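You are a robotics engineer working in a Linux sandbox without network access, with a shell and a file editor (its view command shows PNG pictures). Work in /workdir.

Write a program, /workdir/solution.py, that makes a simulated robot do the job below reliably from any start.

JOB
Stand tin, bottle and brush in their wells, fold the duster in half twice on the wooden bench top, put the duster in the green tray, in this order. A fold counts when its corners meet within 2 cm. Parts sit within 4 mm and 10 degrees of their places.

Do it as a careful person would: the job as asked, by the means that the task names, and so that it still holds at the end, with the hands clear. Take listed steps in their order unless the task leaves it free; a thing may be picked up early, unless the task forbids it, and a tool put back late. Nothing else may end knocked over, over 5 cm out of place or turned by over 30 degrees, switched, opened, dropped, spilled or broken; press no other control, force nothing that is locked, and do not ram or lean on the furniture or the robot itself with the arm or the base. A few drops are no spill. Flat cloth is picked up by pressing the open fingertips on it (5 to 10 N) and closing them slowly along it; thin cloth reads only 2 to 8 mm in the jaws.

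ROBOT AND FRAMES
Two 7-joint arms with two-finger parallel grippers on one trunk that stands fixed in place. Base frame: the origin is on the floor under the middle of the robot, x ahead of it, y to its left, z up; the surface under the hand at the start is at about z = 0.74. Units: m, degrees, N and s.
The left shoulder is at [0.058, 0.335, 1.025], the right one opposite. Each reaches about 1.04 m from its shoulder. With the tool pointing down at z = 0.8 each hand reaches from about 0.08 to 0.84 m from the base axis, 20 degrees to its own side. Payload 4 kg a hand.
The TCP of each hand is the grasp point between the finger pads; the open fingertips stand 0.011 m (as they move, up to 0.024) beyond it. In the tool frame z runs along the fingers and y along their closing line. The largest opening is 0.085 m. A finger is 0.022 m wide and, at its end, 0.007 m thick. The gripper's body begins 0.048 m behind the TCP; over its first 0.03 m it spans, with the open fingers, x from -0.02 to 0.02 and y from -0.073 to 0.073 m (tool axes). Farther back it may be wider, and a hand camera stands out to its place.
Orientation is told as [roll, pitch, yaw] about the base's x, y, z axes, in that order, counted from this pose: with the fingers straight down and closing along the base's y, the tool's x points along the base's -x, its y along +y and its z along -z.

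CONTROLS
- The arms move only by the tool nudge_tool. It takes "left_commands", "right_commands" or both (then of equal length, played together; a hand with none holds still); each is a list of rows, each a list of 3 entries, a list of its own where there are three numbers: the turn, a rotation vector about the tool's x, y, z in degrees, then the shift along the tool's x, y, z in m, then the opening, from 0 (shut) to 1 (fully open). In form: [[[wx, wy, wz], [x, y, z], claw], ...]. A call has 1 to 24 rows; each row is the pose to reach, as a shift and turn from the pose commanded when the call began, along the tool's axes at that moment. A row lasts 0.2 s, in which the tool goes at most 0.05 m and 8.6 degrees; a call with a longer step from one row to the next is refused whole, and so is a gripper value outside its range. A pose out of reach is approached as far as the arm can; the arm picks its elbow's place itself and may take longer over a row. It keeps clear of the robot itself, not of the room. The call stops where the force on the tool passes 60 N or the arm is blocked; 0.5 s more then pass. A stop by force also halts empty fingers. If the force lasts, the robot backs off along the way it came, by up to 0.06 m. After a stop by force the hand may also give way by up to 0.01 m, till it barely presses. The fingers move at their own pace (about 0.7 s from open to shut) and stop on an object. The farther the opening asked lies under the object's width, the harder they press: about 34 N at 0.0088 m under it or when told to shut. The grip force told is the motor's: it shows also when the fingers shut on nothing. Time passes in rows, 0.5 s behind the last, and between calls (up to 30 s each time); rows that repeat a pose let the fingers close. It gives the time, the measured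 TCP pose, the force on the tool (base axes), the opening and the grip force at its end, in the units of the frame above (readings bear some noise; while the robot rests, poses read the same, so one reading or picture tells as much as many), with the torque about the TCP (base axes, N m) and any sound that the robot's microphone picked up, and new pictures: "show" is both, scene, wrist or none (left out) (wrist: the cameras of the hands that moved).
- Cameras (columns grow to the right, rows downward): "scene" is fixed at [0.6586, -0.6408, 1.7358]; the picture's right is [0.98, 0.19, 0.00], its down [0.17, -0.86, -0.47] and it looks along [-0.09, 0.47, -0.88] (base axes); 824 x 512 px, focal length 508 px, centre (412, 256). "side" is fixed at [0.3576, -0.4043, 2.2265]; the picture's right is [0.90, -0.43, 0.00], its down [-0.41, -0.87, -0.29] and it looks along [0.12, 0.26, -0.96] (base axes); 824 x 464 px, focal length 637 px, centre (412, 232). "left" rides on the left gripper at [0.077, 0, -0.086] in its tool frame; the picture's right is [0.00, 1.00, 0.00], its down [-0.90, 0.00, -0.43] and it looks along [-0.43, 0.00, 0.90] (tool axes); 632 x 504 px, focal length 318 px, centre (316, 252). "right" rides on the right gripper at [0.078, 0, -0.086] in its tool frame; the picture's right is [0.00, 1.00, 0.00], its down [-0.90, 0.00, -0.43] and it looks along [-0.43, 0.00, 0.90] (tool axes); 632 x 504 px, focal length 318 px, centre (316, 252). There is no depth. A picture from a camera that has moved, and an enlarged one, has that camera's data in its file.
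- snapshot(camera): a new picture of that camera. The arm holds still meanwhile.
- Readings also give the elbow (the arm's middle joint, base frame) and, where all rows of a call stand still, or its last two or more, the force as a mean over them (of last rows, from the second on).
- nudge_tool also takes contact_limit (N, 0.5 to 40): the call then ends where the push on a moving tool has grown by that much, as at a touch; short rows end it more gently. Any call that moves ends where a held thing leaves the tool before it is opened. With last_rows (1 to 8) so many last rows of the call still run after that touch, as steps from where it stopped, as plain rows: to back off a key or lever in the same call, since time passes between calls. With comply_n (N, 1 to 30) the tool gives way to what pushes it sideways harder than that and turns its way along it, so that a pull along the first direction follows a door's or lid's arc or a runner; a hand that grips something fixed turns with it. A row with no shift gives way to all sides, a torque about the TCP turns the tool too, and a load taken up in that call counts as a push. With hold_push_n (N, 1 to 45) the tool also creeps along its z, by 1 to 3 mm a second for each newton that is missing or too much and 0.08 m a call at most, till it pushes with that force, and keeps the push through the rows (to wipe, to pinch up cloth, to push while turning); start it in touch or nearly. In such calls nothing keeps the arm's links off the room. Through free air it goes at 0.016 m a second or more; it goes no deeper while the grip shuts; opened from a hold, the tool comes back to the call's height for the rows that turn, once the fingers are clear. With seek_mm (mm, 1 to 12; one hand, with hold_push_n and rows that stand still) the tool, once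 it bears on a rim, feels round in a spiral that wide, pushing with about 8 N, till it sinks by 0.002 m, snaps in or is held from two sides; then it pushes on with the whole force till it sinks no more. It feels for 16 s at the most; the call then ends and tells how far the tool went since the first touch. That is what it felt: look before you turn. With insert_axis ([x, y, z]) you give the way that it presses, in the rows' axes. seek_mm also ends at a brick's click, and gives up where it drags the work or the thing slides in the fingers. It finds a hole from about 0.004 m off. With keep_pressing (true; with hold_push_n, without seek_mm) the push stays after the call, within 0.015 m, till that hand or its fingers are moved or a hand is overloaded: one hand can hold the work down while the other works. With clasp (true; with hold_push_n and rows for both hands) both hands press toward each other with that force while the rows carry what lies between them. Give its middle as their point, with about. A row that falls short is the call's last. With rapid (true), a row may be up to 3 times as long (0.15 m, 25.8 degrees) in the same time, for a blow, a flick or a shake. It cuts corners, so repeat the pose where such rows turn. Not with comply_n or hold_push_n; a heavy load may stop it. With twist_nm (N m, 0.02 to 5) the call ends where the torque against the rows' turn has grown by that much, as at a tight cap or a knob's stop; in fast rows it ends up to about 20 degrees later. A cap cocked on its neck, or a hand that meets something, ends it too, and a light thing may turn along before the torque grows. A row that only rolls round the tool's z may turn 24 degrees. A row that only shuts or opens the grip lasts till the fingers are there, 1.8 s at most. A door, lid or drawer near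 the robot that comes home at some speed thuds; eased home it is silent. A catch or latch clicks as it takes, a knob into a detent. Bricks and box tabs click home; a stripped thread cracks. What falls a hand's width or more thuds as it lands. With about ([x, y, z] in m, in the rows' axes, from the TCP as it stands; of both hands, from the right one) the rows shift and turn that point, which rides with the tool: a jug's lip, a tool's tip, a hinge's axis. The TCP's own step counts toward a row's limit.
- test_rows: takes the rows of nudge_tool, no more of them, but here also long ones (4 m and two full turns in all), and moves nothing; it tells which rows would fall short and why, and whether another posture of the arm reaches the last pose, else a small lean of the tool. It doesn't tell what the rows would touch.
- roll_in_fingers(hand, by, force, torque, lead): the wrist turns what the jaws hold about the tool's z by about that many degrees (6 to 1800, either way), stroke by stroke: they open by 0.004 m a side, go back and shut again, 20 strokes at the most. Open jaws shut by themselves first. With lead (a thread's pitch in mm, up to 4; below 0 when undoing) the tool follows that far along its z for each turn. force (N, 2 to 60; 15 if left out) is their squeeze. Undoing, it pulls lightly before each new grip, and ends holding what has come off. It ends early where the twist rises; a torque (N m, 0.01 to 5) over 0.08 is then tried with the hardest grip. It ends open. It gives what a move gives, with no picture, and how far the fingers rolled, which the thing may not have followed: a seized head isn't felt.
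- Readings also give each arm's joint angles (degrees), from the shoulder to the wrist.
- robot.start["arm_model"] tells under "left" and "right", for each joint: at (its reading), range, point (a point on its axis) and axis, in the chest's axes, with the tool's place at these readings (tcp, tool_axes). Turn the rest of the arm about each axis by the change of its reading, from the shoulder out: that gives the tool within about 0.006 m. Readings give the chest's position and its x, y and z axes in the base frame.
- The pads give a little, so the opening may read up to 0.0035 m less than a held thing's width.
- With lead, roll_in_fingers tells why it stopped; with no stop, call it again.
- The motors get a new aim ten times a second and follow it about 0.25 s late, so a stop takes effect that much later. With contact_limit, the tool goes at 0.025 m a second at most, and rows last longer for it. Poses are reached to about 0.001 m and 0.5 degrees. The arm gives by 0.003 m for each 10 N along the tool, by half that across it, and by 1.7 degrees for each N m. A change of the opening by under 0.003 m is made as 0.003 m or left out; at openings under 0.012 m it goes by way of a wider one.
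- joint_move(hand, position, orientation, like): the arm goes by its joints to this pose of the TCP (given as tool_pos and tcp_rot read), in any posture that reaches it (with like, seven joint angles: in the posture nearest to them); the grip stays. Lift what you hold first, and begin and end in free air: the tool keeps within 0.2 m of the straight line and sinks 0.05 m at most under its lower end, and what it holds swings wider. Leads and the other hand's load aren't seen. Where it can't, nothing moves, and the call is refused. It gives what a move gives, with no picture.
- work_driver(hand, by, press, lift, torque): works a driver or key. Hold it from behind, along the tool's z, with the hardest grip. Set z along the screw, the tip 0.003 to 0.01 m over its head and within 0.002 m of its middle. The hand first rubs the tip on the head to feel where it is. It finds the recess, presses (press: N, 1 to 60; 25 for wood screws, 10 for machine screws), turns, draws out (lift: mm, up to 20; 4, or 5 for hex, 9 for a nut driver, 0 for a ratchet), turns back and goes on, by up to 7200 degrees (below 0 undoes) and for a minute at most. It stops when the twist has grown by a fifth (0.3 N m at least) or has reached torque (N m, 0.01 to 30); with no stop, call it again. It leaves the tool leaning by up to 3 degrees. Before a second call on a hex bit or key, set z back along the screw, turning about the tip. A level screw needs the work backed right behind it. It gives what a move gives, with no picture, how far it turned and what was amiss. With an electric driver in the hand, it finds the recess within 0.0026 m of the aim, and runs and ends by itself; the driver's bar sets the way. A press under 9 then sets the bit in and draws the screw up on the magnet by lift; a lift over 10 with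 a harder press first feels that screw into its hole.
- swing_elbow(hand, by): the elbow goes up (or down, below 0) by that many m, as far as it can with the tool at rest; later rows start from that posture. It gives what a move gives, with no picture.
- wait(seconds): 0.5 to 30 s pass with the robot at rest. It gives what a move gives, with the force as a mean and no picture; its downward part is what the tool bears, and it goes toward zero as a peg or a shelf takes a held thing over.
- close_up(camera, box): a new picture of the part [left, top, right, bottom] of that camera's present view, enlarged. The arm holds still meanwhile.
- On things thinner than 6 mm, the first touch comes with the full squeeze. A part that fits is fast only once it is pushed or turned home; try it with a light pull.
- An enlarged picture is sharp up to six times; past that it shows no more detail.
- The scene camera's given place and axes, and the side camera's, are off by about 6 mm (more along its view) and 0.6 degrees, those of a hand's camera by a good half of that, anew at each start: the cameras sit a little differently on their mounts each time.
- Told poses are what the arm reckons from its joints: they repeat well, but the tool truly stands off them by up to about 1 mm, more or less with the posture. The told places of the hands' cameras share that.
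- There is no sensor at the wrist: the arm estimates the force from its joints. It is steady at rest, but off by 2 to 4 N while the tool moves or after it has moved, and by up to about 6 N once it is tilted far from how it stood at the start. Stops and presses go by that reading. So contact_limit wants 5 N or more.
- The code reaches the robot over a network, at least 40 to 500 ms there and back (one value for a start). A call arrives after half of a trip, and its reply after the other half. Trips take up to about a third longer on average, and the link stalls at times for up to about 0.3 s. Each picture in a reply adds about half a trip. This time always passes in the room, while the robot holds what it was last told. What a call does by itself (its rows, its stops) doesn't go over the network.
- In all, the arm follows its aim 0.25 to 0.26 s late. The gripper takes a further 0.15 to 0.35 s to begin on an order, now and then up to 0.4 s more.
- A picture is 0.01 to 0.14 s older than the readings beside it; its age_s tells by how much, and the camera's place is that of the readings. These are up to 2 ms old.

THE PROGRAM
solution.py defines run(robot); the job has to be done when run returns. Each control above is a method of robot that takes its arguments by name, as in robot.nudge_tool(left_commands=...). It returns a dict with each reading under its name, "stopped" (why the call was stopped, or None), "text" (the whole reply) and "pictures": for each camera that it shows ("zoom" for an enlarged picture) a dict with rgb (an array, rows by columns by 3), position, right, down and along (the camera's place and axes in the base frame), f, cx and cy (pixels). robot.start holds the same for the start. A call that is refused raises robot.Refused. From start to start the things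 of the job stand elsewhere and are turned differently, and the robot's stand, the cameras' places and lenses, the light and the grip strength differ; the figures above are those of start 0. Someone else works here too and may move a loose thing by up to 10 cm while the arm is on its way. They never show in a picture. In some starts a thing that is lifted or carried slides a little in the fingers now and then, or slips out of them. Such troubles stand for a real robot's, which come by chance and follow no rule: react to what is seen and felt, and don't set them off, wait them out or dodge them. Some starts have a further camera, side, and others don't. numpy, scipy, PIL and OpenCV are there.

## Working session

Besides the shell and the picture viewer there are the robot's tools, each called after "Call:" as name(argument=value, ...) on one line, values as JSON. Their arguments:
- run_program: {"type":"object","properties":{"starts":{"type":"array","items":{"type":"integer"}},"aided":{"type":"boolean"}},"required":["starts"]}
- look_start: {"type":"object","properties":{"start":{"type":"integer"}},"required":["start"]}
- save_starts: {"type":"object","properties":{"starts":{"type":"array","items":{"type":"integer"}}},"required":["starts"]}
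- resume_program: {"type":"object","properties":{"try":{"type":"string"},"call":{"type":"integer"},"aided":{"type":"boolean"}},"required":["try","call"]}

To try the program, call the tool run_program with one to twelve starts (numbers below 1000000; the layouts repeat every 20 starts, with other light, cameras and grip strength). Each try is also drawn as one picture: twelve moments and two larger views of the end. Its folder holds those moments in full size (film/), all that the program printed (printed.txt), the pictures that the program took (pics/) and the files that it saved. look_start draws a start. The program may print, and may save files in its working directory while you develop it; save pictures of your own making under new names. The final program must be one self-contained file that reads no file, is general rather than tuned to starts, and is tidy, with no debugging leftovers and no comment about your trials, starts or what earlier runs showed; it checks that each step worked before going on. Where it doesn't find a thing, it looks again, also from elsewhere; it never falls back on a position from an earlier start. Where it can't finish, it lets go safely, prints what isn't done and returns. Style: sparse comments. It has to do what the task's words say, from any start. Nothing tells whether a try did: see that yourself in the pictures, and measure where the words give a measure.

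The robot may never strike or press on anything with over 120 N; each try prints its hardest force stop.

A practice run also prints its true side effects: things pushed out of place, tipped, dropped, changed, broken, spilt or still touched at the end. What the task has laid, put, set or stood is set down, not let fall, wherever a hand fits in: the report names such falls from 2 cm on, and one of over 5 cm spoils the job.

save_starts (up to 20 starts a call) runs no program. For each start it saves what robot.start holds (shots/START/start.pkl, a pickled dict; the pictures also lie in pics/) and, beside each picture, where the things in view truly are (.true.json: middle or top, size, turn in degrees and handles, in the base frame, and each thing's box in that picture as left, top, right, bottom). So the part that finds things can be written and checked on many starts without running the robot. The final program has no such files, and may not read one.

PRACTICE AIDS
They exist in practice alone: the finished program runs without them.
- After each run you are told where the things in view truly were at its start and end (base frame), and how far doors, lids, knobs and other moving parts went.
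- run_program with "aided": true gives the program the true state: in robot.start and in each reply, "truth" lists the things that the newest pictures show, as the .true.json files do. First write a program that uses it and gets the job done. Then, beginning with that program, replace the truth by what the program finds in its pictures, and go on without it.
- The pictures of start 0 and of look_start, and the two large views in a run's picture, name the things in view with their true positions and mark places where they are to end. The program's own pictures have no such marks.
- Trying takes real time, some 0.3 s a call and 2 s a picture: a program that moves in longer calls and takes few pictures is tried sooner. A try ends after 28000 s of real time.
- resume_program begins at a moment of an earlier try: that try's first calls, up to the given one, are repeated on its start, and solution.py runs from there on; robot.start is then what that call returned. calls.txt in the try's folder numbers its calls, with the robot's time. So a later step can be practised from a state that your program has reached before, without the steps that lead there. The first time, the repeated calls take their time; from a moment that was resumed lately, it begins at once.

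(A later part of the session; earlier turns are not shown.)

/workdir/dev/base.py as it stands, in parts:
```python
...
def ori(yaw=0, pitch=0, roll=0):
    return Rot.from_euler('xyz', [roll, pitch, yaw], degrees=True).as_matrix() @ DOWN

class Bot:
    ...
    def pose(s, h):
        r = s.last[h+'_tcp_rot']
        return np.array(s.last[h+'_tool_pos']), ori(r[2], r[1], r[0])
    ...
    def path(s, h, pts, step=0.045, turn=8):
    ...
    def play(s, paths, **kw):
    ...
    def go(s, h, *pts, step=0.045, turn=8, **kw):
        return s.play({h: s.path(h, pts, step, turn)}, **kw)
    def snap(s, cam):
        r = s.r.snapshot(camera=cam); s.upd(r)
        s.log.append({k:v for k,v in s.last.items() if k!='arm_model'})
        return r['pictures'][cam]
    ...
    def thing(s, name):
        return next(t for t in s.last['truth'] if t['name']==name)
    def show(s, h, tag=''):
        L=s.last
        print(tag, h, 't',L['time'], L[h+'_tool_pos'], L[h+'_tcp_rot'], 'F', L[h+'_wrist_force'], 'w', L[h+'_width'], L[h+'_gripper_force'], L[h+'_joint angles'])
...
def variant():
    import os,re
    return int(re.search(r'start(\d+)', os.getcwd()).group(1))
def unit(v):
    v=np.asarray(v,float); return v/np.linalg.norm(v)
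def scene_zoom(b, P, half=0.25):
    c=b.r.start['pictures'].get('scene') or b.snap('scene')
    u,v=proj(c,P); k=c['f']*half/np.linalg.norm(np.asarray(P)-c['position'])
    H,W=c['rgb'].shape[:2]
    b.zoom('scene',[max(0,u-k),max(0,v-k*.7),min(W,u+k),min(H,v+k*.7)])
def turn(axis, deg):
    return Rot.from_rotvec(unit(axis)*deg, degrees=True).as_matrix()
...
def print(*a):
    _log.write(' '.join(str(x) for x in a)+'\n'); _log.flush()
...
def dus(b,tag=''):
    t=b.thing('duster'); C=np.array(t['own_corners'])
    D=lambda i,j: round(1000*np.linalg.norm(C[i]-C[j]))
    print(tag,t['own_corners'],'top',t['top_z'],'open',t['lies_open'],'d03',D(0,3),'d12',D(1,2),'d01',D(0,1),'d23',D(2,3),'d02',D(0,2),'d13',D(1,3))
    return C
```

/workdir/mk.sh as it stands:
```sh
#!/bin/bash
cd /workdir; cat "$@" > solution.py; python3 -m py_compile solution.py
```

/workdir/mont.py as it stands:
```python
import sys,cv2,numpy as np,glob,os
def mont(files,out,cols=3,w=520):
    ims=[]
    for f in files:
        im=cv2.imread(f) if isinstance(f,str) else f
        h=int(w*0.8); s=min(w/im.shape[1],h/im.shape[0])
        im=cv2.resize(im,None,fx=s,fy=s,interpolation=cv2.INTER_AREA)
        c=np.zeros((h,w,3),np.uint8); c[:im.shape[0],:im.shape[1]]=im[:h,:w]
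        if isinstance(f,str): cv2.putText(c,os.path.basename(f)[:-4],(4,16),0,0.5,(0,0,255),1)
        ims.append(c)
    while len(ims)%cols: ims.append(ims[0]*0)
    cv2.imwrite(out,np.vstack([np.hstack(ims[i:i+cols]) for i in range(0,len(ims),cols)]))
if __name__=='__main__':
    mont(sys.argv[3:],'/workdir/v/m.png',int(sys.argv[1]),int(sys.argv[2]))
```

Call:
run_program(starts=[12,32,52,72,92,112], aided=true)

```text
start 12: the program ran to its end; ended at 20 s after 12 calls; force stops 0; side effects: none; picture: runs/006_start12/film.png
truly, at the start (base frame, m): green tray middle [0.578, -0.259, 0.752], turned -11.0 degrees; polish tin middle [0.668, 0.288, 0.758], turned -98.0 degrees; oil bottle middle [0.441, 0.335, 0.789], turned 40.0 degrees; track brush middle [0.632, 0.363, 0.783], turned 88.0 degrees; duster middle [0.549, 0.067, 0.742], its own corners [[0.375, 0.207, 0.741], [0.407, -0.104, 0.741], [0.724, -0.07, 0.742], [0.689, 0.227, 0.741]], 98% lying open; wooden bench top top [0.562, -0.025, 0.74], turned 90.0 degrees; green tray top [0.539, -0.251, 0.744], turned -11.0 degrees; guide block middle [0.545, 0.455, 0.751], turned -90.0 degrees; guide block middle [0.615, 0.455, 0.751], turned -90.0 degrees; sash stile middle [0.615, 0.53, 0.8], turned -180.0 degrees; sash roller middle [0.52, 0.54, 0.758], turned -90.0 degrees; sash stile middle [0.615, 0.615, 0.8], turned -180.0 degrees; dust seal middle [0.44, 0.625, 0.752], turned -90.0 degrees; sash roller middle [0.52, 0.625, 0.758], turned -90.0 degrees
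truly, at the end (base frame, m): green tray middle [0.578, -0.259, 0.752], turned -11.0 degrees; polish tin middle [0.668, 0.288, 0.758], turned -98.0 degrees; oil bottle middle [0.441, 0.335, 0.789], turned 40.0 degrees; track brush middle [0.632, 0.363, 0.783], turned 88.0 degrees; duster middle [0.5, 0.047, 0.745], its own corners [[0.388, 0.212, 0.741], [0.412, -0.105, 0.741], [0.418, -0.091, 0.759], [0.664, 0.093, 0.741]], 61% lying open; wooden bench top top [0.562, -0.025, 0.74], turned 90.0 degrees; green tray top [0.539, -0.251, 0.744], turned -11.0 degrees; guide block middle [0.545, 0.455, 0.751], turned -90.0 degrees; guide block middle [0.615, 0.455, 0.751], turned -90.0 degrees; sash stile middle [0.615, 0.53, 0.8], turned -180.0 degrees; sash roller middle [0.52, 0.625, 0.758], turned -90.0 degrees

start 32: the program ran to its end; ended at 21 s after 12 calls; force stops 0; side effects: none; picture: runs/006_start32/film.png
truly, at the start (base frame, m): green tray middle [0.578, -0.258, 0.752], turned -11.0 degrees; polish tin middle [0.668, 0.288, 0.758], turned -98.0 degrees; oil bottle middle [0.441, 0.335, 0.789], turned 40.0 degrees; track brush middle [0.632, 0.363, 0.783], turned 88.0 degrees; duster middle [0.549, 0.067, 0.742], its own corners [[0.375, 0.207, 0.741], [0.407, -0.104, 0.741], [0.724, -0.069, 0.742], [0.689, 0.227, 0.741]], 98% lying open; wooden bench top top [0.562, -0.025, 0.74], turned 90.0 degrees; green tray top [0.539, -0.251, 0.744], turned -11.0 degrees; guide block middle [0.545, 0.455, 0.751], turned -90.0 degrees; guide block middle [0.615, 0.455, 0.751], turned -90.0 degrees; sash stile middle [0.615, 0.53, 0.8], turned -180.0 degrees; rivet carton middle [0.56, -0.51, 0.748], turned 0.0 degrees; roller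 carton middle [0.425, -0.51, 0.75], turned 0.0 degrees; sash roller middle [0.52, 0.54, 0.758], turned -90.0 degrees
truly, at the end (base frame, m): green tray middle [0.578, -0.258, 0.752], turned -11.0 degrees; polish tin middle [0.668, 0.288, 0.758], turned -98.0 degrees; oil bottle middle [0.441, 0.335, 0.789], turned 40.0 degrees; track brush middle [0.632, 0.363, 0.783], turned 88.0 degrees; duster middle [0.465, 0.054, 0.744], its own corners [[0.363, 0.196, 0.741], [0.426, -0.114, 0.741], [0.441, -0.105, 0.745], [0.418, 0.172, 0.762]], 47% lying open; wooden bench top top [0.562, -0.025, 0.74], turned 90.0 degrees; green tray top [0.539, -0.251, 0.744], turned -11.0 degrees; guide block middle [0.545, 0.455, 0.751], turned -90.0 degrees; guide block middle [0.615, 0.455, 0.751], turned -90.0 degrees; sash roller middle [0.52, 0.54, 0.758], turned -90.0 degrees; sash stile middle [0.615, 0.53, 0.8], turned -180.0 degrees; dust seal middle [0.44, 0.625, 0.752], turned -90.0 degrees; sash roller middle [0.52, 0.625, 0.758], turned -90.0 degrees

start 52: the program ran to its end; ended at 21 s after 12 calls; force stops 0; side effects: none; picture: runs/006_start52/film.png
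truly, at the start (base frame, m): green tray middle [0.578, -0.258, 0.752], turned -11.0 degrees; polish tin middle [0.668, 0.288, 0.758], turned -98.0 degrees; oil bottle middle [0.441, 0.335, 0.789], turned 40.0 degrees; track brush middle [0.632, 0.363, 0.783], turned 88.0 degrees; duster middle [0.549, 0.067, 0.742], its own corners [[0.375, 0.207, 0.741], [0.407, -0.104, 0.741], [0.724, -0.069, 0.742], [0.689, 0.227, 0.741]], 98% lying open; wooden bench top top [0.562, -0.025, 0.74], turned 90.0 degrees; green tray top [0.539, -0.251, 0.744], turned -11.0 degrees; guide block middle [0.545, 0.455, 0.751], turned -90.0 degrees; guide block middle [0.615, 0.455, 0.751], turned -90.0 degrees; sash stile middle [0.615, 0.53, 0.8], turned -180.0 degrees; sash roller middle [0.52, 0.54, 0.758], turned -90.0 degrees; sash stile middle [0.615, 0.615, 0.8], turned -180.0 degrees
truly, at the end (base frame, m): green tray middle [0.578, -0.258, 0.752], turned -11.0 degrees; polish tin middle [0.737, 0.321, 0.758], turned -103.0 degrees; oil bottle middle [0.441, 0.335, 0.789], turned 40.0 degrees; track brush middle [0.632, 0.363, 0.783], turned 88.0 degrees; duster middle [0.508, 0.064, 0.743], its own corners [[0.374, 0.207, 0.741], [0.405, -0.105, 0.741], [0.468, -0.052, 0.742], [0.483, 0.208, 0.747]], 65% lying open; wooden bench top top [0.562, -0.025, 0.74], turned 90.0 degrees; green tray top [0.539, -0.251, 0.744], turned -11.0 degrees; guide block middle [0.545, 0.455, 0.751], turned -90.0 degrees; guide block middle [0.615, 0.455, 0.751], turned -90.0 degrees; sash roller middle [0.52, 0.54, 0.758], turned -90.0 degrees; sash stile middle [0.615, 0.53, 0.8], turned -180.0 degrees; sash roller middle [0.52, 0.625, 0.758], turned -90.0 degrees

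start 72: the program ran to its end; ended at 20 s after 12 calls; force stops 0; side effects: none; picture: runs/006_start72/film.png
truly, at the start (base frame, m): green tray middle [0.578, -0.259, 0.752], turned -11.0 degrees; polish tin middle [0.668, 0.288, 0.758], turned -98.0 degrees; oil bottle middle [0.441, 0.335, 0.789], turned 40.0 degrees; track brush middle [0.632, 0.363, 0.783], turned 88.0 degrees; duster middle [0.549, 0.067, 0.742], its own corners [[0.375, 0.207, 0.741], [0.407, -0.104, 0.741], [0.724, -0.07, 0.742], [0.689, 0.227, 0.741]], 98% lying open; wooden bench top top [0.562, -0.025, 0.74], turned 90.0 degrees; green tray top [0.539, -0.251, 0.744], turned -11.0 degrees; guide block middle [0.545, 0.455, 0.751], turned -90.0 degrees; guide block middle [0.615, 0.455, 0.751], turned -90.0 degrees; sash stile middle [0.615, 0.53, 0.8], turned -180.0 degrees; sash roller middle [0.52, 0.54, 0.758], turned -90.0 degrees
truly, at the end (base frame, m): green tray middle [0.578, -0.259, 0.752], turned -11.0 degrees; polish tin middle [0.668, 0.288, 0.758], turned -98.0 degrees; oil bottle middle [0.441, 0.335, 0.789], turned 40.0 degrees; track brush middle [0.632, 0.363, 0.783], turned 88.0 degrees; duster middle [0.461, 0.066, 0.745], its own corners [[0.368, 0.211, 0.741], [0.412, -0.101, 0.741], [0.44, -0.088, 0.747], [0.36, 0.18, 0.752]], 47% lying open; wooden bench top top [0.562, -0.025, 0.74], turned 90.0 degrees; green tray top [0.539, -0.251, 0.744], turned -11.0 degrees; guide block middle [0.545, 0.455, 0.751], turned -90.0 degrees; guide block middle [0.615, 0.455, 0.751], turned -90.0 degrees; sash roller middle [0.52, 0.54, 0.758], turned -90.0 degrees; sash stile middle [0.615, 0.53, 0.8], turned -180.0 degrees; sash roller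 middle [0.52, 0.625, 0.758], turned -90.0 degrees; roller carton middle [0.425, -0.51, 0.75], turned 0.0 degrees

start 92: the program ran to its end; ended at 19 s after 12 calls; force stops 0; side effects: none; picture: runs/006_start92/film.png
truly, at the start (base frame, m): green tray middle [0.578, -0.258, 0.752], turned -11.0 degrees; polish tin middle [0.668, 0.288, 0.758], turned -98.0 degrees; oil bottle middle [0.441, 0.335, 0.789], turned 40.0 degrees; track brush middle [0.632, 0.363, 0.783], turned 88.0 degrees; duster middle [0.549, 0.067, 0.742], its own corners [[0.375, 0.207, 0.741], [0.407, -0.104, 0.741], [0.724, -0.069, 0.742], [0.689, 0.227, 0.741]], 98% lying open; wooden bench top top [0.562, -0.025, 0.74], turned 90.0 degrees; green tray top [0.539, -0.251, 0.744], turned -11.0 degrees; guide block middle [0.545, 0.455, 0.751], turned -90.0 degrees; guide block middle [0.615, 0.455, 0.751], turned -90.0 degrees; rivet carton middle [0.56, -0.51, 0.748], turned 0.0 degrees; roller carton middle [0.425, -0.51, 0.75], turned 0.0 degrees; sash stile middle [0.615, 0.53, 0.8], turned -180.0 degrees; sash roller middle [0.52, 0.54, 0.758], turned -90.0 degrees
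truly, at the end (base frame, m): green tray middle [0.578, -0.258, 0.752], turned -11.0 degrees; polish tin middle [0.668, 0.288, 0.758], turned -98.0 degrees; oil bottle middle [0.441, 0.335, 0.789], turned 40.0 degrees; track brush middle [0.632, 0.363, 0.783], turned 88.0 degrees; duster middle [0.548, 0.068, 0.742], its own corners [[0.38, 0.213, 0.741], [0.407, -0.104, 0.741], [0.708, -0.056, 0.762], [0.664, 0.231, 0.741]], 96% lying open; wooden bench top top [0.562, -0.025, 0.74], turned 90.0 degrees; green tray top [0.539, -0.251, 0.744], turned -11.0 degrees; guide block middle [0.545, 0.455, 0.751], turned -90.0 degrees; guide block middle [0.615, 0.455, 0.751], turned -90.0 degrees; sash roller middle [0.52, 0.54, 0.758], turned -90.0 degrees; sash stile middle [0.615, 0.53, 0.8], turned -180.0 degrees; dust seal middle [0.44, 0.625, 0.752], turned -90.0 degrees; sash roller middle [0.52, 0.625, 0.758], turned -90.0 degrees

start 112: the program ran to its end; ended at 25 s after 12 calls; force stops 0; side effects: none; picture: runs/006_start112/film.png
truly, at the start (base frame, m): green tray middle [0.578, -0.259, 0.752], turned -11.0 degrees; polish tin middle [0.668, 0.288, 0.758], turned -98.0 degrees; oil bottle middle [0.441, 0.335, 0.789], turned 40.0 degrees; track brush middle [0.632, 0.363, 0.783], turned 88.0 degrees; duster middle [0.549, 0.067, 0.742], its own corners [[0.375, 0.207, 0.741], [0.407, -0.104, 0.741], [0.724, -0.07, 0.742], [0.689, 0.227, 0.741]], 98% lying open; wooden bench top top [0.562, -0.025, 0.74], turned 90.0 degrees; green tray top [0.539, -0.251, 0.744], turned -11.0 degrees; guide block middle [0.545, 0.455, 0.751], turned -90.0 degrees; guide block middle [0.615, 0.455, 0.751], turned -90.0 degrees; sash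 stile middle [0.615, 0.53, 0.8], turned -180.0 degrees; sash roller middle [0.52, 0.54, 0.758], turned -90.0 degrees; sash stile middle [0.615, 0.615, 0.8], turned -180.0 degrees
truly, at the end (base frame, m): green tray middle [0.578, -0.259, 0.752], turned -11.0 degrees; polish tin middle [0.668, 0.288, 0.758], turned -98.0 degrees; oil bottle middle [0.441, 0.335, 0.789], turned 40.0 degrees; track brush middle [0.632, 0.363, 0.783], turned 88.0 degrees; duster middle [0.491, 0.062, 0.743], its own corners [[0.373, 0.206, 0.741], [0.409, -0.108, 0.741], [0.437, -0.075, 0.754], [0.436, 0.209, 0.745]], 58% lying open; wooden bench top top [0.562, -0.025, 0.74], turned 90.0 degrees; green tray top [0.539, -0.251, 0.744], turned -11.0 degrees; guide block middle [0.545, 0.455, 0.751], turned -90.0 degrees; guide block middle [0.615, 0.455, 0.751], turned -90.0 degrees; sash stile middle [0.615, 0.53, 0.8], turned -180.0 degrees
```

```bash
cd /workdir; for s in 12 32 52 72 92 112; do echo == $s; cat runs/006_start$s/log.txt | sed -e 's/^ *\(left\|right\) .* w \([0-9.]* [0-9.]*\).*/\1 \2/' | grep -v '^pinched\|^opened' | tr '\n' ' ' | sed 's/ d01 [0-9]* d23 \([0-9]*\) d02 [0-9]* d13 [0-9]*/ d23 \1\n/g'; done;  python3 mont.py 6 266 $(for s in 12 32 52 72 92 112; do ls runs/006_start$s/pics/*.png | grep -v 000_ ; done)
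```

```text
== 12
left 0.0015 1.1 right 0.0027 3.7 left 0.0 19.2 right 0.0027 4.1 over [[0.388, 0.212, 0.741], [0.412, -0.104, 0.741], [0.417, -0.087, 0.755], [0.664, 0.092, 0.741]] top 0.778 open 0.61 d03 301 d12 23 d23 305
 end [[0.388, 0.212, 0.741], [0.412, -0.105, 0.741], [0.418, -0.091, 0.759], [0.664, 0.093, 0.741]] top 0.778 open 0.61 d03 301 d12 24 d23 308
 == 32
left 0.0023 27.0 right 0.0029 3.6 left 0.0023 26.9 right 0.002 27.1 over [[0.371, 0.204, 0.741], [0.417, -0.107, 0.741], [0.415, -0.087, 0.743], [0.389, 0.194, 0.753]] top 0.766 open 0.46 d03 24 d12 20 d23 282
 end [[0.363, 0.196, 0.741], [0.426, -0.114, 0.741], [0.441, -0.105, 0.745], [0.418, 0.172, 0.762]] top 0.767 open 0.47 d03 64 d12 18 d23 278
 == 52
left 0.0016 17.2 right 0.0016 14.9 STOP stopped in row 16 (left hand): the held thing left the tool; the commanded pose is now the measured one left 0.0 9.9 right 0.0 6.9 over [[0.374, 0.207, 0.741], [0.405, -0.105, 0.741], [0.468, -0.052, 0.743], [0.483, 0.208, 0.747]] top 0.768 open 0.65 d03 109 d12 82 d23 260
 end [[0.374, 0.207, 0.741], [0.405, -0.105, 0.741], [0.468, -0.052, 0.742], [0.483, 0.208, 0.747]] top 0.769 open 0.65 d03 109 d12 82 d23 260
 == 72
left 0.0023 6.3 right 0.0023 9.1 left 0.0023 6.5 right 0.0028 9.8 over [[0.37, 0.209, 0.741], [0.413, -0.103, 0.741], [0.424, -0.087, 0.765], [0.389, 0.186, 0.758]] top 0.767 open 0.45 d03 34 d12 31 d23 275
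 end [[0.368, 0.211, 0.741], [0.412, -0.101, 0.741], [0.44, -0.088, 0.747], [0.36, 0.18, 0.752]] top 0.764 open 0.47 d03 34 d12 31 d23 280
 == 92
left 0.002 26.8 right 0.0 22.1 STOP stopped in row 5 (right hand): the held thing left the tool; the commanded pose is now the measured one left 0.002 26.4 right 0.0 22.0 over [[0.38, 0.213, 0.741], [0.407, -0.104, 0.741], [0.71, -0.056, 0.761], [0.643, 0.209, 0.779]] top 0.801 open 0.92 d03 266 d12 307 d23 274
 end [[0.38, 0.213, 0.741], [0.407, -0.104, 0.741], [0.708, -0.056, 0.762], [0.664, 0.231, 0.741]] top 0.762 open 0.96 d03 285 d12 306 d23 291
 == 112
left 0.0015 20.1 right 0.0015 4.8 STOP stopped in row 18 (left hand): the held thing left the tool; the commanded pose is now the measured one left 0.0 9.6 right 0.0 0.0 over [[0.373, 0.206, 0.741], [0.409, -0.108, 0.741], [0.437, -0.076, 0.754], [0.436, 0.209, 0.745]] top 0.763 open 0.58 d03 63 d12 44 d23 285
 end [[0.373, 0.206, 0.741], [0.409, -0.108, 0.741], [0.437, -0.075, 0.754], [0.436, 0.209, 0.745]] top 0.763 open 0.58 d03 63 d12 45 d23 284
 
```

View /workdir/v/m.png

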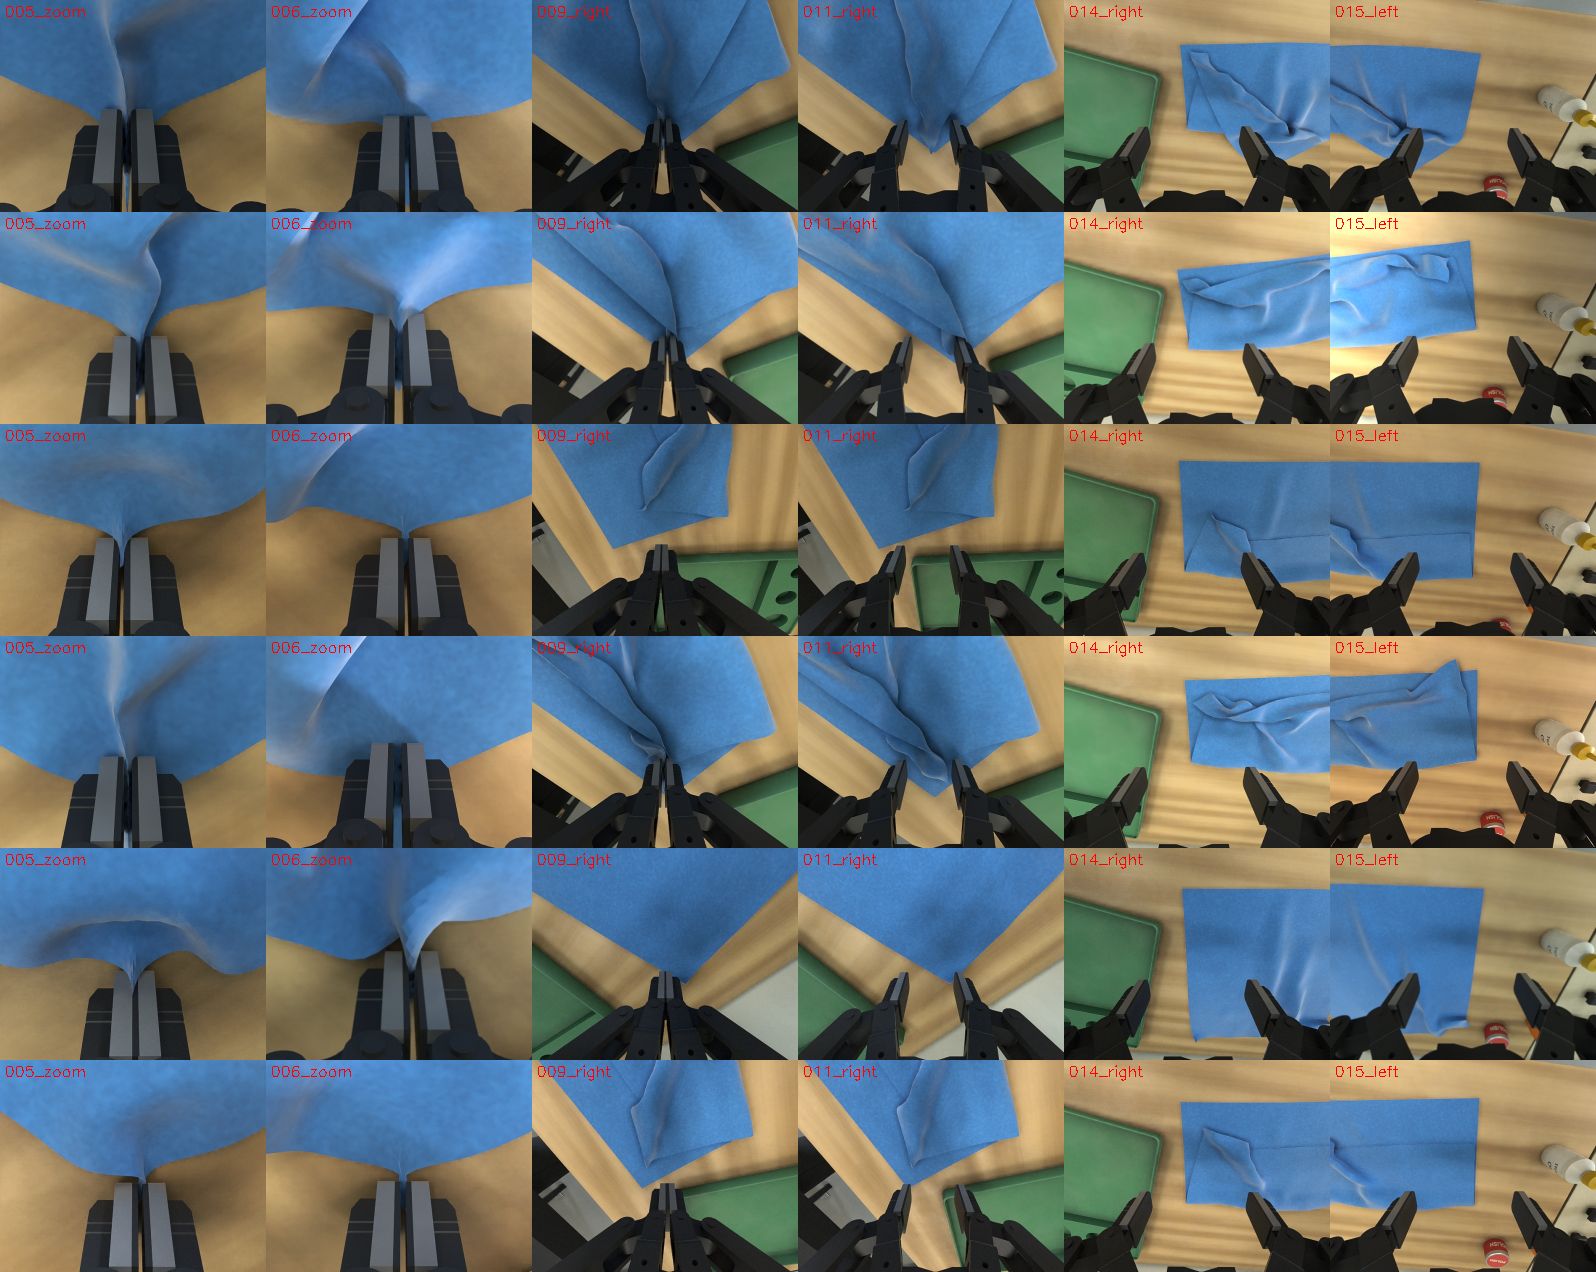

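```bash
cd /workdir; cat >> dev/base.py <<'E'
H=('left','right')
def widths(b): return [b.last[h+'_width'] for h in H], [b.last[h+'_gripper_force'] for h in H]
def pinch(b, P, R, w, push=7, n=10, zup=0.14, z0=0.03):
    hs=list(P)
    b.play({h:b.path(h,[(P[h]+Z*zup,R[h],w/0.085),(P[h]+Z*z0,)]) for h in hs})
    b.play({h:b.path(h,[(P[h]+Z*(z0-0.005),None,None,4)]) for h in hs}, hold_push_n=push)
    def closing(h):
        p,r=b.pose(h)
        return [(p+r[:,0]*0.0002*(i%2),r,w/0.085*max(0,1-i/n)) for i in range(1,n+4)]
    b.play({h:closing(h) for h in hs}, hold_push_n=push)
    print('pinch',b.last['time'],widths(b),[b.pose(h)[0].tolist() for h in hs])
E
cat > dev/e6.py <<'E'
L=0.315
def run(robot):
    b = Bot(robot); k = variant()//20
    w,ins,drag = [(0.04,0.02,0.03),(0.06,0.02,0.03),(0.05,0.03,0.015)][k%3]
    C = np.array(b.thing('duster')['own_corners']); C[:,2]=0.74
    mid={'left':(C[3]+C[0])/2,'right':(C[2]+C[1])/2}
    side=unit(mid['left']-mid['right']); d=np.cross(Z,side)
    inn={'left':-side,'right':side}
    yaw=np.degrees(np.arctan2(-d[1],-d[0]))
    sg={'left':1,'right':-1}
    R={h:ori(yaw+sg[h]*90) for h in H}
    P={h:mid[h]+inn[h]*ins for h in H}
    pinch(b,P,R,w)
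    dus(b,'pinched'); b.snap('right')
    c=(mid['left']+mid['right'])/2
    Q={h:c-inn[h]*(L/2-ins) for h in H}
    hang=L/2-w/2+0.024
    b.play({h:b.path(h,[(Q[h]+Z*(hang+0.015),)],step=0.02) for h in H})
    b.play({h:b.path(h,[(Q[h]+Z*(hang+0.015)+d*0.06,)],step=0.015) for h in H})
    b.snap('right'); dus(b,'hang'); scene_zoom(b,c+Z*0.05,0.25)
    run_=hang-0.034+0.015
    b.play({h:b.path(h,[(Q[h]+Z*0.036+d*(0.06-run_-0.015),),(Q[h]+Z*0.036+d*(0.06-run_-0.015-drag),)],step=0.015) for h in H})
    b.snap('right'); dus(b,'laid')
    b.play({h:b.path(h,[(None,None,0.5)]) for h in H})
    dus(b,'opened')
    b.play({h:b.path(h,[(b.pose(h)[0]+Z*0.05-d*0.02,),(c-inn[h]*0.14+Z*0.14,ori(yaw),1)],step=0.03) for h in H})
    b.snap('right'); b.snap('left'); dus(b,'end'); print(b.thing('duster')['corners'])
E
./mk.sh dev/base.py dev/e6.py
```

```text
(no output)
```

Call:
run_program(starts=[12,32,52], aided=true)

```text
start 12: the program ran to its end; ended at 29 s after 14 calls; force stops 0; side effects: none; picture: runs/007_start12/film.png
truly, at the start (base frame, m): green tray middle [0.578, -0.259, 0.752], turned -11.0 degrees; polish tin middle [0.668, 0.288, 0.758], turned -98.0 degrees; oil bottle middle [0.441, 0.335, 0.789], turned 40.0 degrees; track brush middle [0.632, 0.363, 0.783], turned 88.0 degrees; duster middle [0.549, 0.067, 0.742], its own corners [[0.375, 0.207, 0.741], [0.407, -0.104, 0.741], [0.724, -0.07, 0.742], [0.689, 0.227, 0.741]], 98% lying open; wooden bench top top [0.562, -0.025, 0.74], turned 90.0 degrees; green tray top [0.539, -0.251, 0.744], turned -11.0 degrees; guide block middle [0.545, 0.455, 0.751], turned -90.0 degrees; guide block middle [0.615, 0.455, 0.751], turned -90.0 degrees; sash stile middle [0.615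, 0.53, 0.8], turned -180.0 degrees; sash roller middle [0.52, 0.54, 0.758], turned -90.0 degrees; sash stile middle [0.615, 0.615, 0.8], turned -180.0 degrees; dust seal middle [0.44, 0.625, 0.752], turned -90.0 degrees; sash roller middle [0.52, 0.625, 0.758], turned -90.0 degrees
truly, at the end (base frame, m): green tray middle [0.578, -0.259, 0.752], turned -11.0 degrees; polish tin middle [0.668, 0.288, 0.758], turned -98.0 degrees; oil bottle middle [0.441, 0.335, 0.789], turned 40.0 degrees; track brush middle [0.632, 0.363, 0.783], turned 88.0 degrees; duster middle [0.61, 0.072, 0.742], its own corners [[0.516, 0.223, 0.742], [0.55, -0.094, 0.742], [0.555, -0.096, 0.741], [0.526, 0.221, 0.741]], 52% lying open; wooden bench top top [0.562, -0.025, 0.74], turned 90.0 degrees; green tray top [0.539, -0.251, 0.744], turned -11.0 degrees; guide block middle [0.545, 0.455, 0.751], turned -90.0 degrees; guide block middle [0.615, 0.455, 0.751], turned -90.0 degrees; sash stile middle [0.615, 0.53, 0.8], turned -180.0 degrees; sash stile middle [0.615, 0.615, 0.8], turned -180.0 degrees; sash roller middle [0.52, 0.625, 0.758], turned -90.0 degrees

start 32: the program ran to its end; ended at 29 s after 14 calls; force stops 0; side effects: none; picture: runs/007_start32/film.png
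truly, at the start (base frame, m): green tray middle [0.578, -0.258, 0.752], turned -11.0 degrees; polish tin middle [0.668, 0.288, 0.758], turned -98.0 degrees; oil bottle middle [0.441, 0.335, 0.789], turned 40.0 degrees; track brush middle [0.632, 0.363, 0.783], turned 88.0 degrees; duster middle [0.549, 0.067, 0.742], its own corners [[0.375, 0.207, 0.741], [0.407, -0.104, 0.741], [0.724, -0.069, 0.742], [0.689, 0.227, 0.741]], 98% lying open; wooden bench top top [0.562, -0.025, 0.74], turned 90.0 degrees; green tray top [0.539, -0.251, 0.744], turned -11.0 degrees; guide block middle [0.545, 0.455, 0.751], turned -90.0 degrees; guide block middle [0.615, 0.455, 0.751], turned -90.0 degrees; sash stile middle [0.615, 0.53, 0.8], turned -180.0 degrees; rivet carton middle [0.56, -0.51, 0.748], turned 0.0 degrees; roller carton middle [0.425, -0.51, 0.75], turned 0.0 degrees; sash roller middle [0.52, 0.54, 0.758], turned -90.0 degrees
truly, at the end (base frame, m): green tray middle [0.578, -0.258, 0.752], turned -11.0 degrees; polish tin middle [0.668, 0.288, 0.758], turned -98.0 degrees; oil bottle middle [0.441, 0.335, 0.789], turned 40.0 degrees; track brush middle [0.632, 0.363, 0.783], turned 88.0 degrees; duster middle [0.608, 0.07, 0.743], its own corners [[0.526, 0.225, 0.747], [0.558, -0.091, 0.741], [0.591, -0.099, 0.741], [0.535, 0.211, 0.741]], 48% lying open; wooden bench top top [0.562, -0.025, 0.74], turned 90.0 degrees; green tray top [0.539, -0.251, 0.744], turned -11.0 degrees; guide block middle [0.545, 0.455, 0.751], turned -90.0 degrees; guide block middle [0.615, 0.455, 0.751], turned -90.0 degrees; sash stile middle [0.615, 0.53, 0.8], turned -180.0 degrees; sash roller middle [0.52, 0.54, 0.758], turned -90.0 degrees; sash stile middle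 [0.615, 0.615, 0.8], turned -180.0 degrees; sash roller middle [0.52, 0.625, 0.758], turned -90.0 degrees; dust seal middle [0.44, 0.625, 0.752], turned -90.0 degrees

start 52: the program ran to its end; ended at 31 s after 14 calls; force stops 0; side effects: none; picture: runs/007_start52/film.png
truly, at the start (base frame, m): green tray middle [0.578, -0.258, 0.752], turned -11.0 degrees; polish tin middle [0.668, 0.288, 0.758], turned -98.0 degrees; oil bottle middle [0.441, 0.335, 0.789], turned 40.0 degrees; track brush middle [0.632, 0.363, 0.783], turned 88.0 degrees; duster middle [0.549, 0.067, 0.742], its own corners [[0.375, 0.207, 0.741], [0.407, -0.104, 0.741], [0.724, -0.069, 0.742], [0.689, 0.227, 0.741]], 98% lying open; wooden bench top top [0.562, -0.025, 0.74], turned 90.0 degrees; green tray top [0.539, -0.251, 0.744], turned -11.0 degrees; guide block middle [0.545, 0.455, 0.751], turned -90.0 degrees; guide block middle [0.615, 0.455, 0.751], turned -90.0 degrees; sash stile middle [0.615, 0.53, 0.8], turned -180.0 degrees; sash roller middle [0.52, 0.54, 0.758], turned -90.0 degrees; sash stile middle [0.615, 0.615, 0.8], turned -180.0 degrees
truly, at the end (base frame, m): green tray middle [0.578, -0.258, 0.752], turned -11.0 degrees; polish tin middle [0.668, 0.288, 0.758], turned -98.0 degrees; oil bottle middle [0.441, 0.335, 0.789], turned 40.0 degrees; track brush middle [0.632, 0.363, 0.783], turned 88.0 degrees; duster middle [0.595, 0.072, 0.743], its own corners [[0.497, 0.221, 0.741], [0.533, -0.091, 0.741], [0.575, -0.09, 0.741], [0.509, 0.218, 0.741]], 50% lying open; wooden bench top top [0.562, -0.025, 0.74], turned 90.0 degrees; green tray top [0.539, -0.251, 0.744], turned -11.0 degrees; guide block middle [0.545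, 0.455, 0.751], turned -90.0 degrees; guide block middle [0.615, 0.455, 0.751], turned -90.0 degrees; sash stile middle [0.615, 0.53, 0.8], turned -180.0 degrees; sash roller middle [0.52, 0.54, 0.758], turned -90.0 degrees; sash stile middle [0.615, 0.615, 0.8], turned -180.0 degrees
```

```bash
cd /workdir; for s in 12 32 52; do echo == $s; cat runs/007_start$s/log.txt | sed 's/ d02 [0-9]* d13 [0-9]*//g'; done;  python3 mont.py 6 266 $(for s in 12 32 52; do ls runs/007_start$s/pics/*.png | grep -v 000_ ; done)
```

```text
== 12
pinch 15.4 ([0.0027, 0.0027], [7.6, 4.3]) [[0.5348, 0.1974, 0.7655], [0.5639, -0.0657, 0.7657]]
pinched [[0.392, 0.213, 0.741], [0.427, -0.104, 0.741], [0.706, -0.079, 0.741], [0.669, 0.237, 0.741]] top 0.76 open 0.9 d03 278 d12 280 d01 319 d23 318
hang [[0.456, 0.217, 0.749], [0.499, -0.098, 0.748], [0.517, -0.098, 0.749], [0.478, 0.215, 0.751]] top 0.907 open 0.08 d03 22 d12 18 d01 318 d23 315
laid [[0.516, 0.223, 0.742], [0.55, -0.094, 0.742], [0.555, -0.096, 0.741], [0.526, 0.221, 0.741]] top 0.767 open 0.5 d03 10 d12 5 d01 319 d23 318
opened [[0.516, 0.223, 0.742], [0.55, -0.094, 0.742], [0.555, -0.096, 0.741], [0.526, 0.221, 0.741]] top 0.753 open 0.52 d03 10 d12 5 d01 319 d23 318
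end [[0.516, 0.223, 0.742], [0.55, -0.094, 0.742], [0.555, -0.096, 0.741], [0.526, 0.221, 0.741]] top 0.753 open 0.52 d03 10 d12 5 d01 319 d23 318
[[0.516, 0.223, 0.742], [0.55, -0.094, 0.742], [0.706, -0.077, 0.753], [0.673, 0.237, 0.753]]
== 32
pinch 14.7 ([0.0023, 0.0029], [26.9, 27.0]) [[0.5347, 0.1969, 0.7654], [0.5629, -0.0652, 0.7661]]
pinched [[0.406, 0.215, 0.741], [0.439, -0.102, 0.741], [0.69, -0.082, 0.742], [0.661, 0.235, 0.741]] top 0.76 open 0.83 d03 256 d12 252 d01 319 d23 318
hang [[0.474, 0.221, 0.755], [0.508, -0.096, 0.754], [0.525, -0.109, 0.749], [0.52, 0.209, 0.741]] top 0.895 open 0.15 d03 50 d12 22 d01 319 d23 318
laid [[0.526, 0.225, 0.747], [0.559, -0.092, 0.741], [0.592, -0.099, 0.741], [0.535, 0.211, 0.741]] top 0.767 open 0.45 d03 18 d12 34 d01 319 d23 315
opened [[0.526, 0.225, 0.747], [0.558, -0.091, 0.741], [0.591, -0.099, 0.741], [0.535, 0.211, 0.741]] top 0.77 open 0.48 d03 18 d12 34 d01 318 d23 315
end [[0.526, 0.225, 0.747], [0.558, -0.091, 0.741], [0.591, -0.099, 0.741], [0.535, 0.211, 0.741]] top 0.77 open 0.48 d03 18 d12 34 d01 318 d23 315
[[0.526, 0.225, 0.747], [0.558, -0.091, 0.741], [0.695, -0.072, 0.742], [0.667, 0.236, 0.749]]
== 52
pinch 16.1 ([0.0057, 0.0023], [2.9, 25.4]) [[0.5362, 0.1869, 0.7649], [0.5638, -0.0562, 0.7651]]
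pinched [[0.396, 0.213, 0.741], [0.43, -0.104, 0.741], [0.707, -0.077, 0.742], [0.666, 0.237, 0.741]] top 0.761 open 0.89 d03 271 d12 278 d01 319 d23 317
hang [[0.475, 0.221, 0.746], [0.512, -0.095, 0.743], [0.534, -0.094, 0.746], [0.485, 0.216, 0.747]] top 0.903 open 0.1 d03 11 d12 22 d01 318 d23 314
laid [[0.497, 0.221, 0.741], [0.534, -0.092, 0.741], [0.576, -0.09, 0.741], [0.509, 0.218, 0.741]] top 0.768 open 0.47 d03 12 d12 42 d01 315 d23 315
opened [[0.497, 0.221, 0.741], [0.533, -0.091, 0.741], [0.575, -0.09, 0.741], [0.509, 0.218, 0.741]] top 0.757 open 0.5 d03 12 d12 42 d01 314 d23 315
end [[0.497, 0.221, 0.741], [0.533, -0.091, 0.741], [0.575, -0.09, 0.741], [0.509, 0.218, 0.741]] top 0.757 open 0.5 d03 12 d12 42 d01 314 d23 315
[[0.497, 0.221, 0.741], [0.533, -0.091, 0.741], [0.687, -0.077, 0.757], [0.653, 0.237, 0.755]]
```

View /workdir/v/m.png

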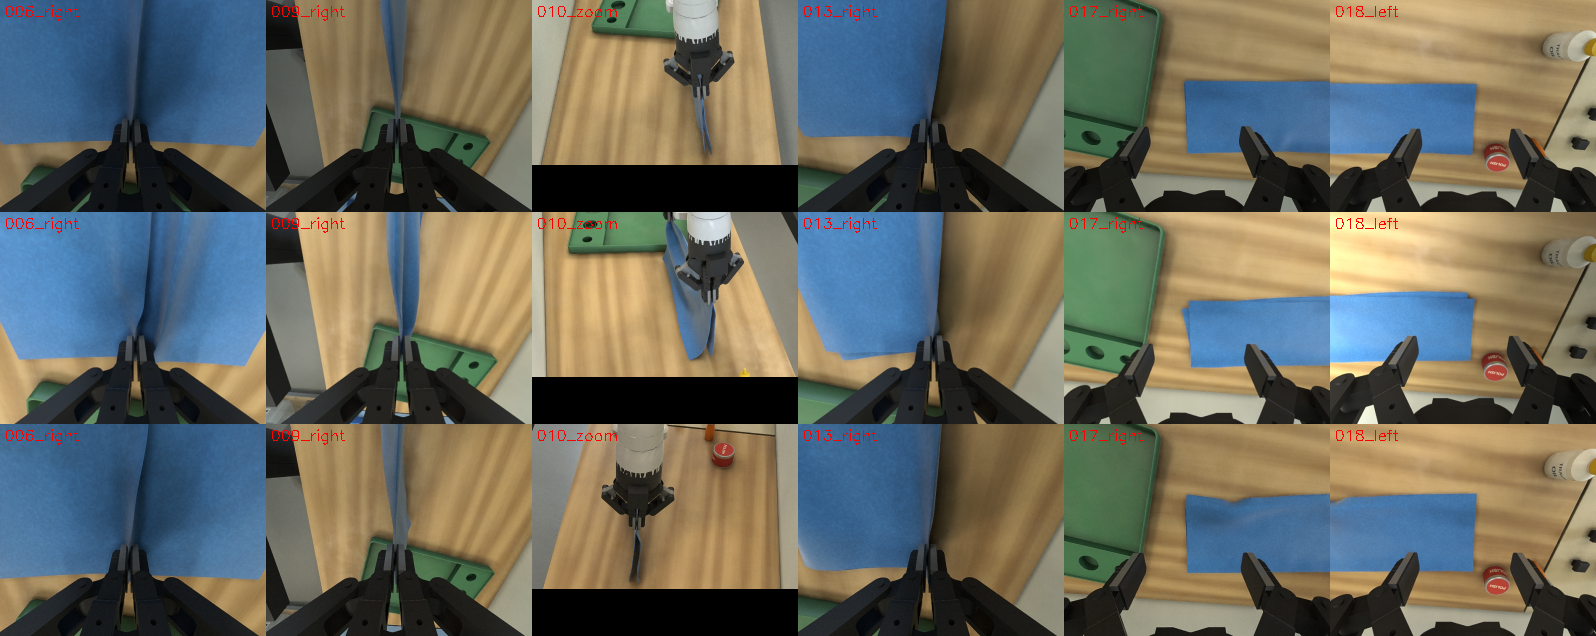

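```bash
cd /workdir; python3 - <<'E'
s=open('dev/base.py').read()
s=s.replace("return [(p+r[:,0]*0.0002*(i%2),r,w/0.085*max(0,1-i/n)) for i in range(1,n+4)]","return [(p,r@turn(Z,0.6*(i%2)),w/0.085*max(0,1-i/n)) for i in range(1,n+5)]")
open('dev/base.py','w').write(s)
E
cat > dev/e7.py <<'E'
L=0.315
def run(robot):
    b = Bot(robot); b.snap('scene')
    w=0.044
    C = np.array(b.thing('duster')['corners']); C[:,2]=0.74
    c=C.mean(0)
    side=unit(C[0]+C[3]-C[1]-C[2]); d=np.cross(Z,side)
    yaw=np.degrees(np.arctan2(-d[1],-d[0]))
    h='right'
    b.go('left',([0.45,0.3,0.9],ori(-20,-20)))
    P=c+d*0.005
    pinch(b,{h:P},{h:ori(yaw)},w)
    dus(b,'pinched'); b.snap('right'); b.snap('left')
    hang=L/2-w/2+0.024
    b.go(h,(P+Z*(hang+0.025),),step=0.02)
    b.go(h,(P+Z*(hang+0.025)+side*0.08,),step=0.015)
    b.snap('right'); dus(b,'hang'); scene_zoom(b,c+Z*0.05,0.25); b.snap('left')
    b.go(h,(P+Z*(hang-0.03)+side*0.0,),(P+Z*0.04-side*0.10,),(P+Z*0.04-side*0.12,),step=0.015)
    b.snap('right'); dus(b,'laid'); print(widths(b))
    b.go(h,(None,None,0.5))
    dus(b,'opened')
    b.go(h,(b.pose(h)[0]+Z*0.05-side*0.02,),(c-side*0.04+Z*0.14,ori(yaw),1),step=0.03)
    b.snap('right'); dus(b,'end'); print(b.thing('duster')['corners']);scene_zoom(b,c,0.2)
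E
./mk.sh dev/base.py dev/e7.py; cat > show.sh <<'E'
#!/bin/bash
# show.sh run cols width
cd /workdir; r=$(ls -d runs/$1* | tail -1); cat $r/log.txt; python3 mont.py ${2:-4} ${3:-400} $(ls $r/pics/*.png | grep -v /000_ | tail -${4:-24})
E
chmod +x show.sh
```

```text
(no output)
```

Call:
resume_program(try="007_start12", call=14, aided=true)

```text
start 12: the program ran to its end; ended at 51 s after 20 calls; force stops 0; side effects: none; picture: runs/008_start12/film.png
truly, at the start (base frame, m): green tray middle [0.578, -0.259, 0.752], turned -11.0 degrees; polish tin middle [0.668, 0.288, 0.758], turned -98.0 degrees; oil bottle middle [0.441, 0.335, 0.789], turned 40.0 degrees; track brush middle [0.632, 0.363, 0.783], turned 88.0 degrees; duster middle [0.549, 0.067, 0.742], its own corners [[0.375, 0.207, 0.741], [0.407, -0.104, 0.741], [0.724, -0.07, 0.742], [0.689, 0.227, 0.741]], 98% lying open; wooden bench top top [0.562, -0.025, 0.74], turned 90.0 degrees; green tray top [0.539, -0.251, 0.744], turned -11.0 degrees; guide block middle [0.545, 0.455, 0.751], turned -90.0 degrees; guide block middle [0.615, 0.455, 0.751], turned -90.0 degrees; sash stile middle [0.615, 0.53, 0.8], turned -180.0 degrees; sash roller middle [0.52, 0.54, 0.758], turned -90.0 degrees; sash stile middle [0.615, 0.615, 0.8], turned -180.0 degrees; dust seal middle [0.44, 0.625, 0.752], turned -90.0 degrees; sash roller middle [0.52, 0.625, 0.758], turned -90.0 degrees
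truly, at the end (base frame, m): green tray middle [0.578, -0.259, 0.752], turned -11.0 degrees; polish tin middle [0.668, 0.288, 0.758], turned -98.0 degrees; oil bottle middle [0.441, 0.335, 0.789], turned 40.0 degrees; track brush middle [0.632, 0.363, 0.783], turned 88.0 degrees; duster middle [0.615, 0.036, 0.752], its own corners [[0.524, 0.079, 0.749], [0.542, 0.038, 0.743], [0.639, -0.042, 0.741], [0.635, 0.178, 0.741]], 31% lying open; wooden bench top top [0.562, -0.025, 0.74], turned 90.0 degrees; green tray top [0.539, -0.251, 0.744], turned -11.0 degrees; guide block middle [0.545, 0.455, 0.751], turned -90.0 degrees; guide block middle [0.615, 0.455, 0.751], turned -90.0 degrees; sash stile middle [0.615, 0.53, 0.8], turned -180.0 degrees; sash roller middle [0.52, 0.625, 0.758], turned -90.0 degrees; sash stile middle [0.615, 0.615, 0.8], turned -180.0 degrees
```

```bash
cd /workdir; ls runs | tail -2; ./show.sh 008 4 400 8
```

```text
007_start52
008_start12
pinch 38.3 ([0.0852, 0.0021], [0.1, 23.6]) [[0.6073, 0.072, 0.766]]
pinched [[0.518, 0.205, 0.742], [0.545, -0.073, 0.742], [0.555, -0.088, 0.741], [0.527, 0.216, 0.741]] top 0.775 open 0.47 d03 14 d12 18 d01 279 d23 305 d02 295 d13 290
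hang [[0.532, 0.135, 0.752], [0.532, 0.065, 0.764], [0.636, -0.021, 0.741], [0.613, 0.197, 0.741]] top 0.913 open 0.25 d03 103 d12 137 d01 71 d23 219 d02 188 d13 157
laid [[0.523, 0.077, 0.751], [0.542, 0.038, 0.743], [0.639, -0.042, 0.741], [0.635, 0.178, 0.741]] top 0.782 open 0.3 d03 151 d12 126 d01 44 d23 220 d02 166 d13 168
([0.0852, 0.0021], [0.0, 23.3])
opened [[0.525, 0.079, 0.748], [0.542, 0.038, 0.743], [0.639, -0.042, 0.741], [0.635, 0.178, 0.741]] top 0.782 open 0.31 d03 148 d12 126 d01 45 d23 220 d02 166 d13 168
end [[0.524, 0.079, 0.749], [0.542, 0.038, 0.743], [0.639, -0.042, 0.741], [0.635, 0.178, 0.741]] top 0.782 open 0.31 d03 149 d12 126 d01 45 d23 220 d02 167 d13 168
[[0.524, 0.079, 0.749], [0.552, -0.07, 0.755], [0.71, 0.099, 0.747], [0.635, 0.178, 0.741]]
```

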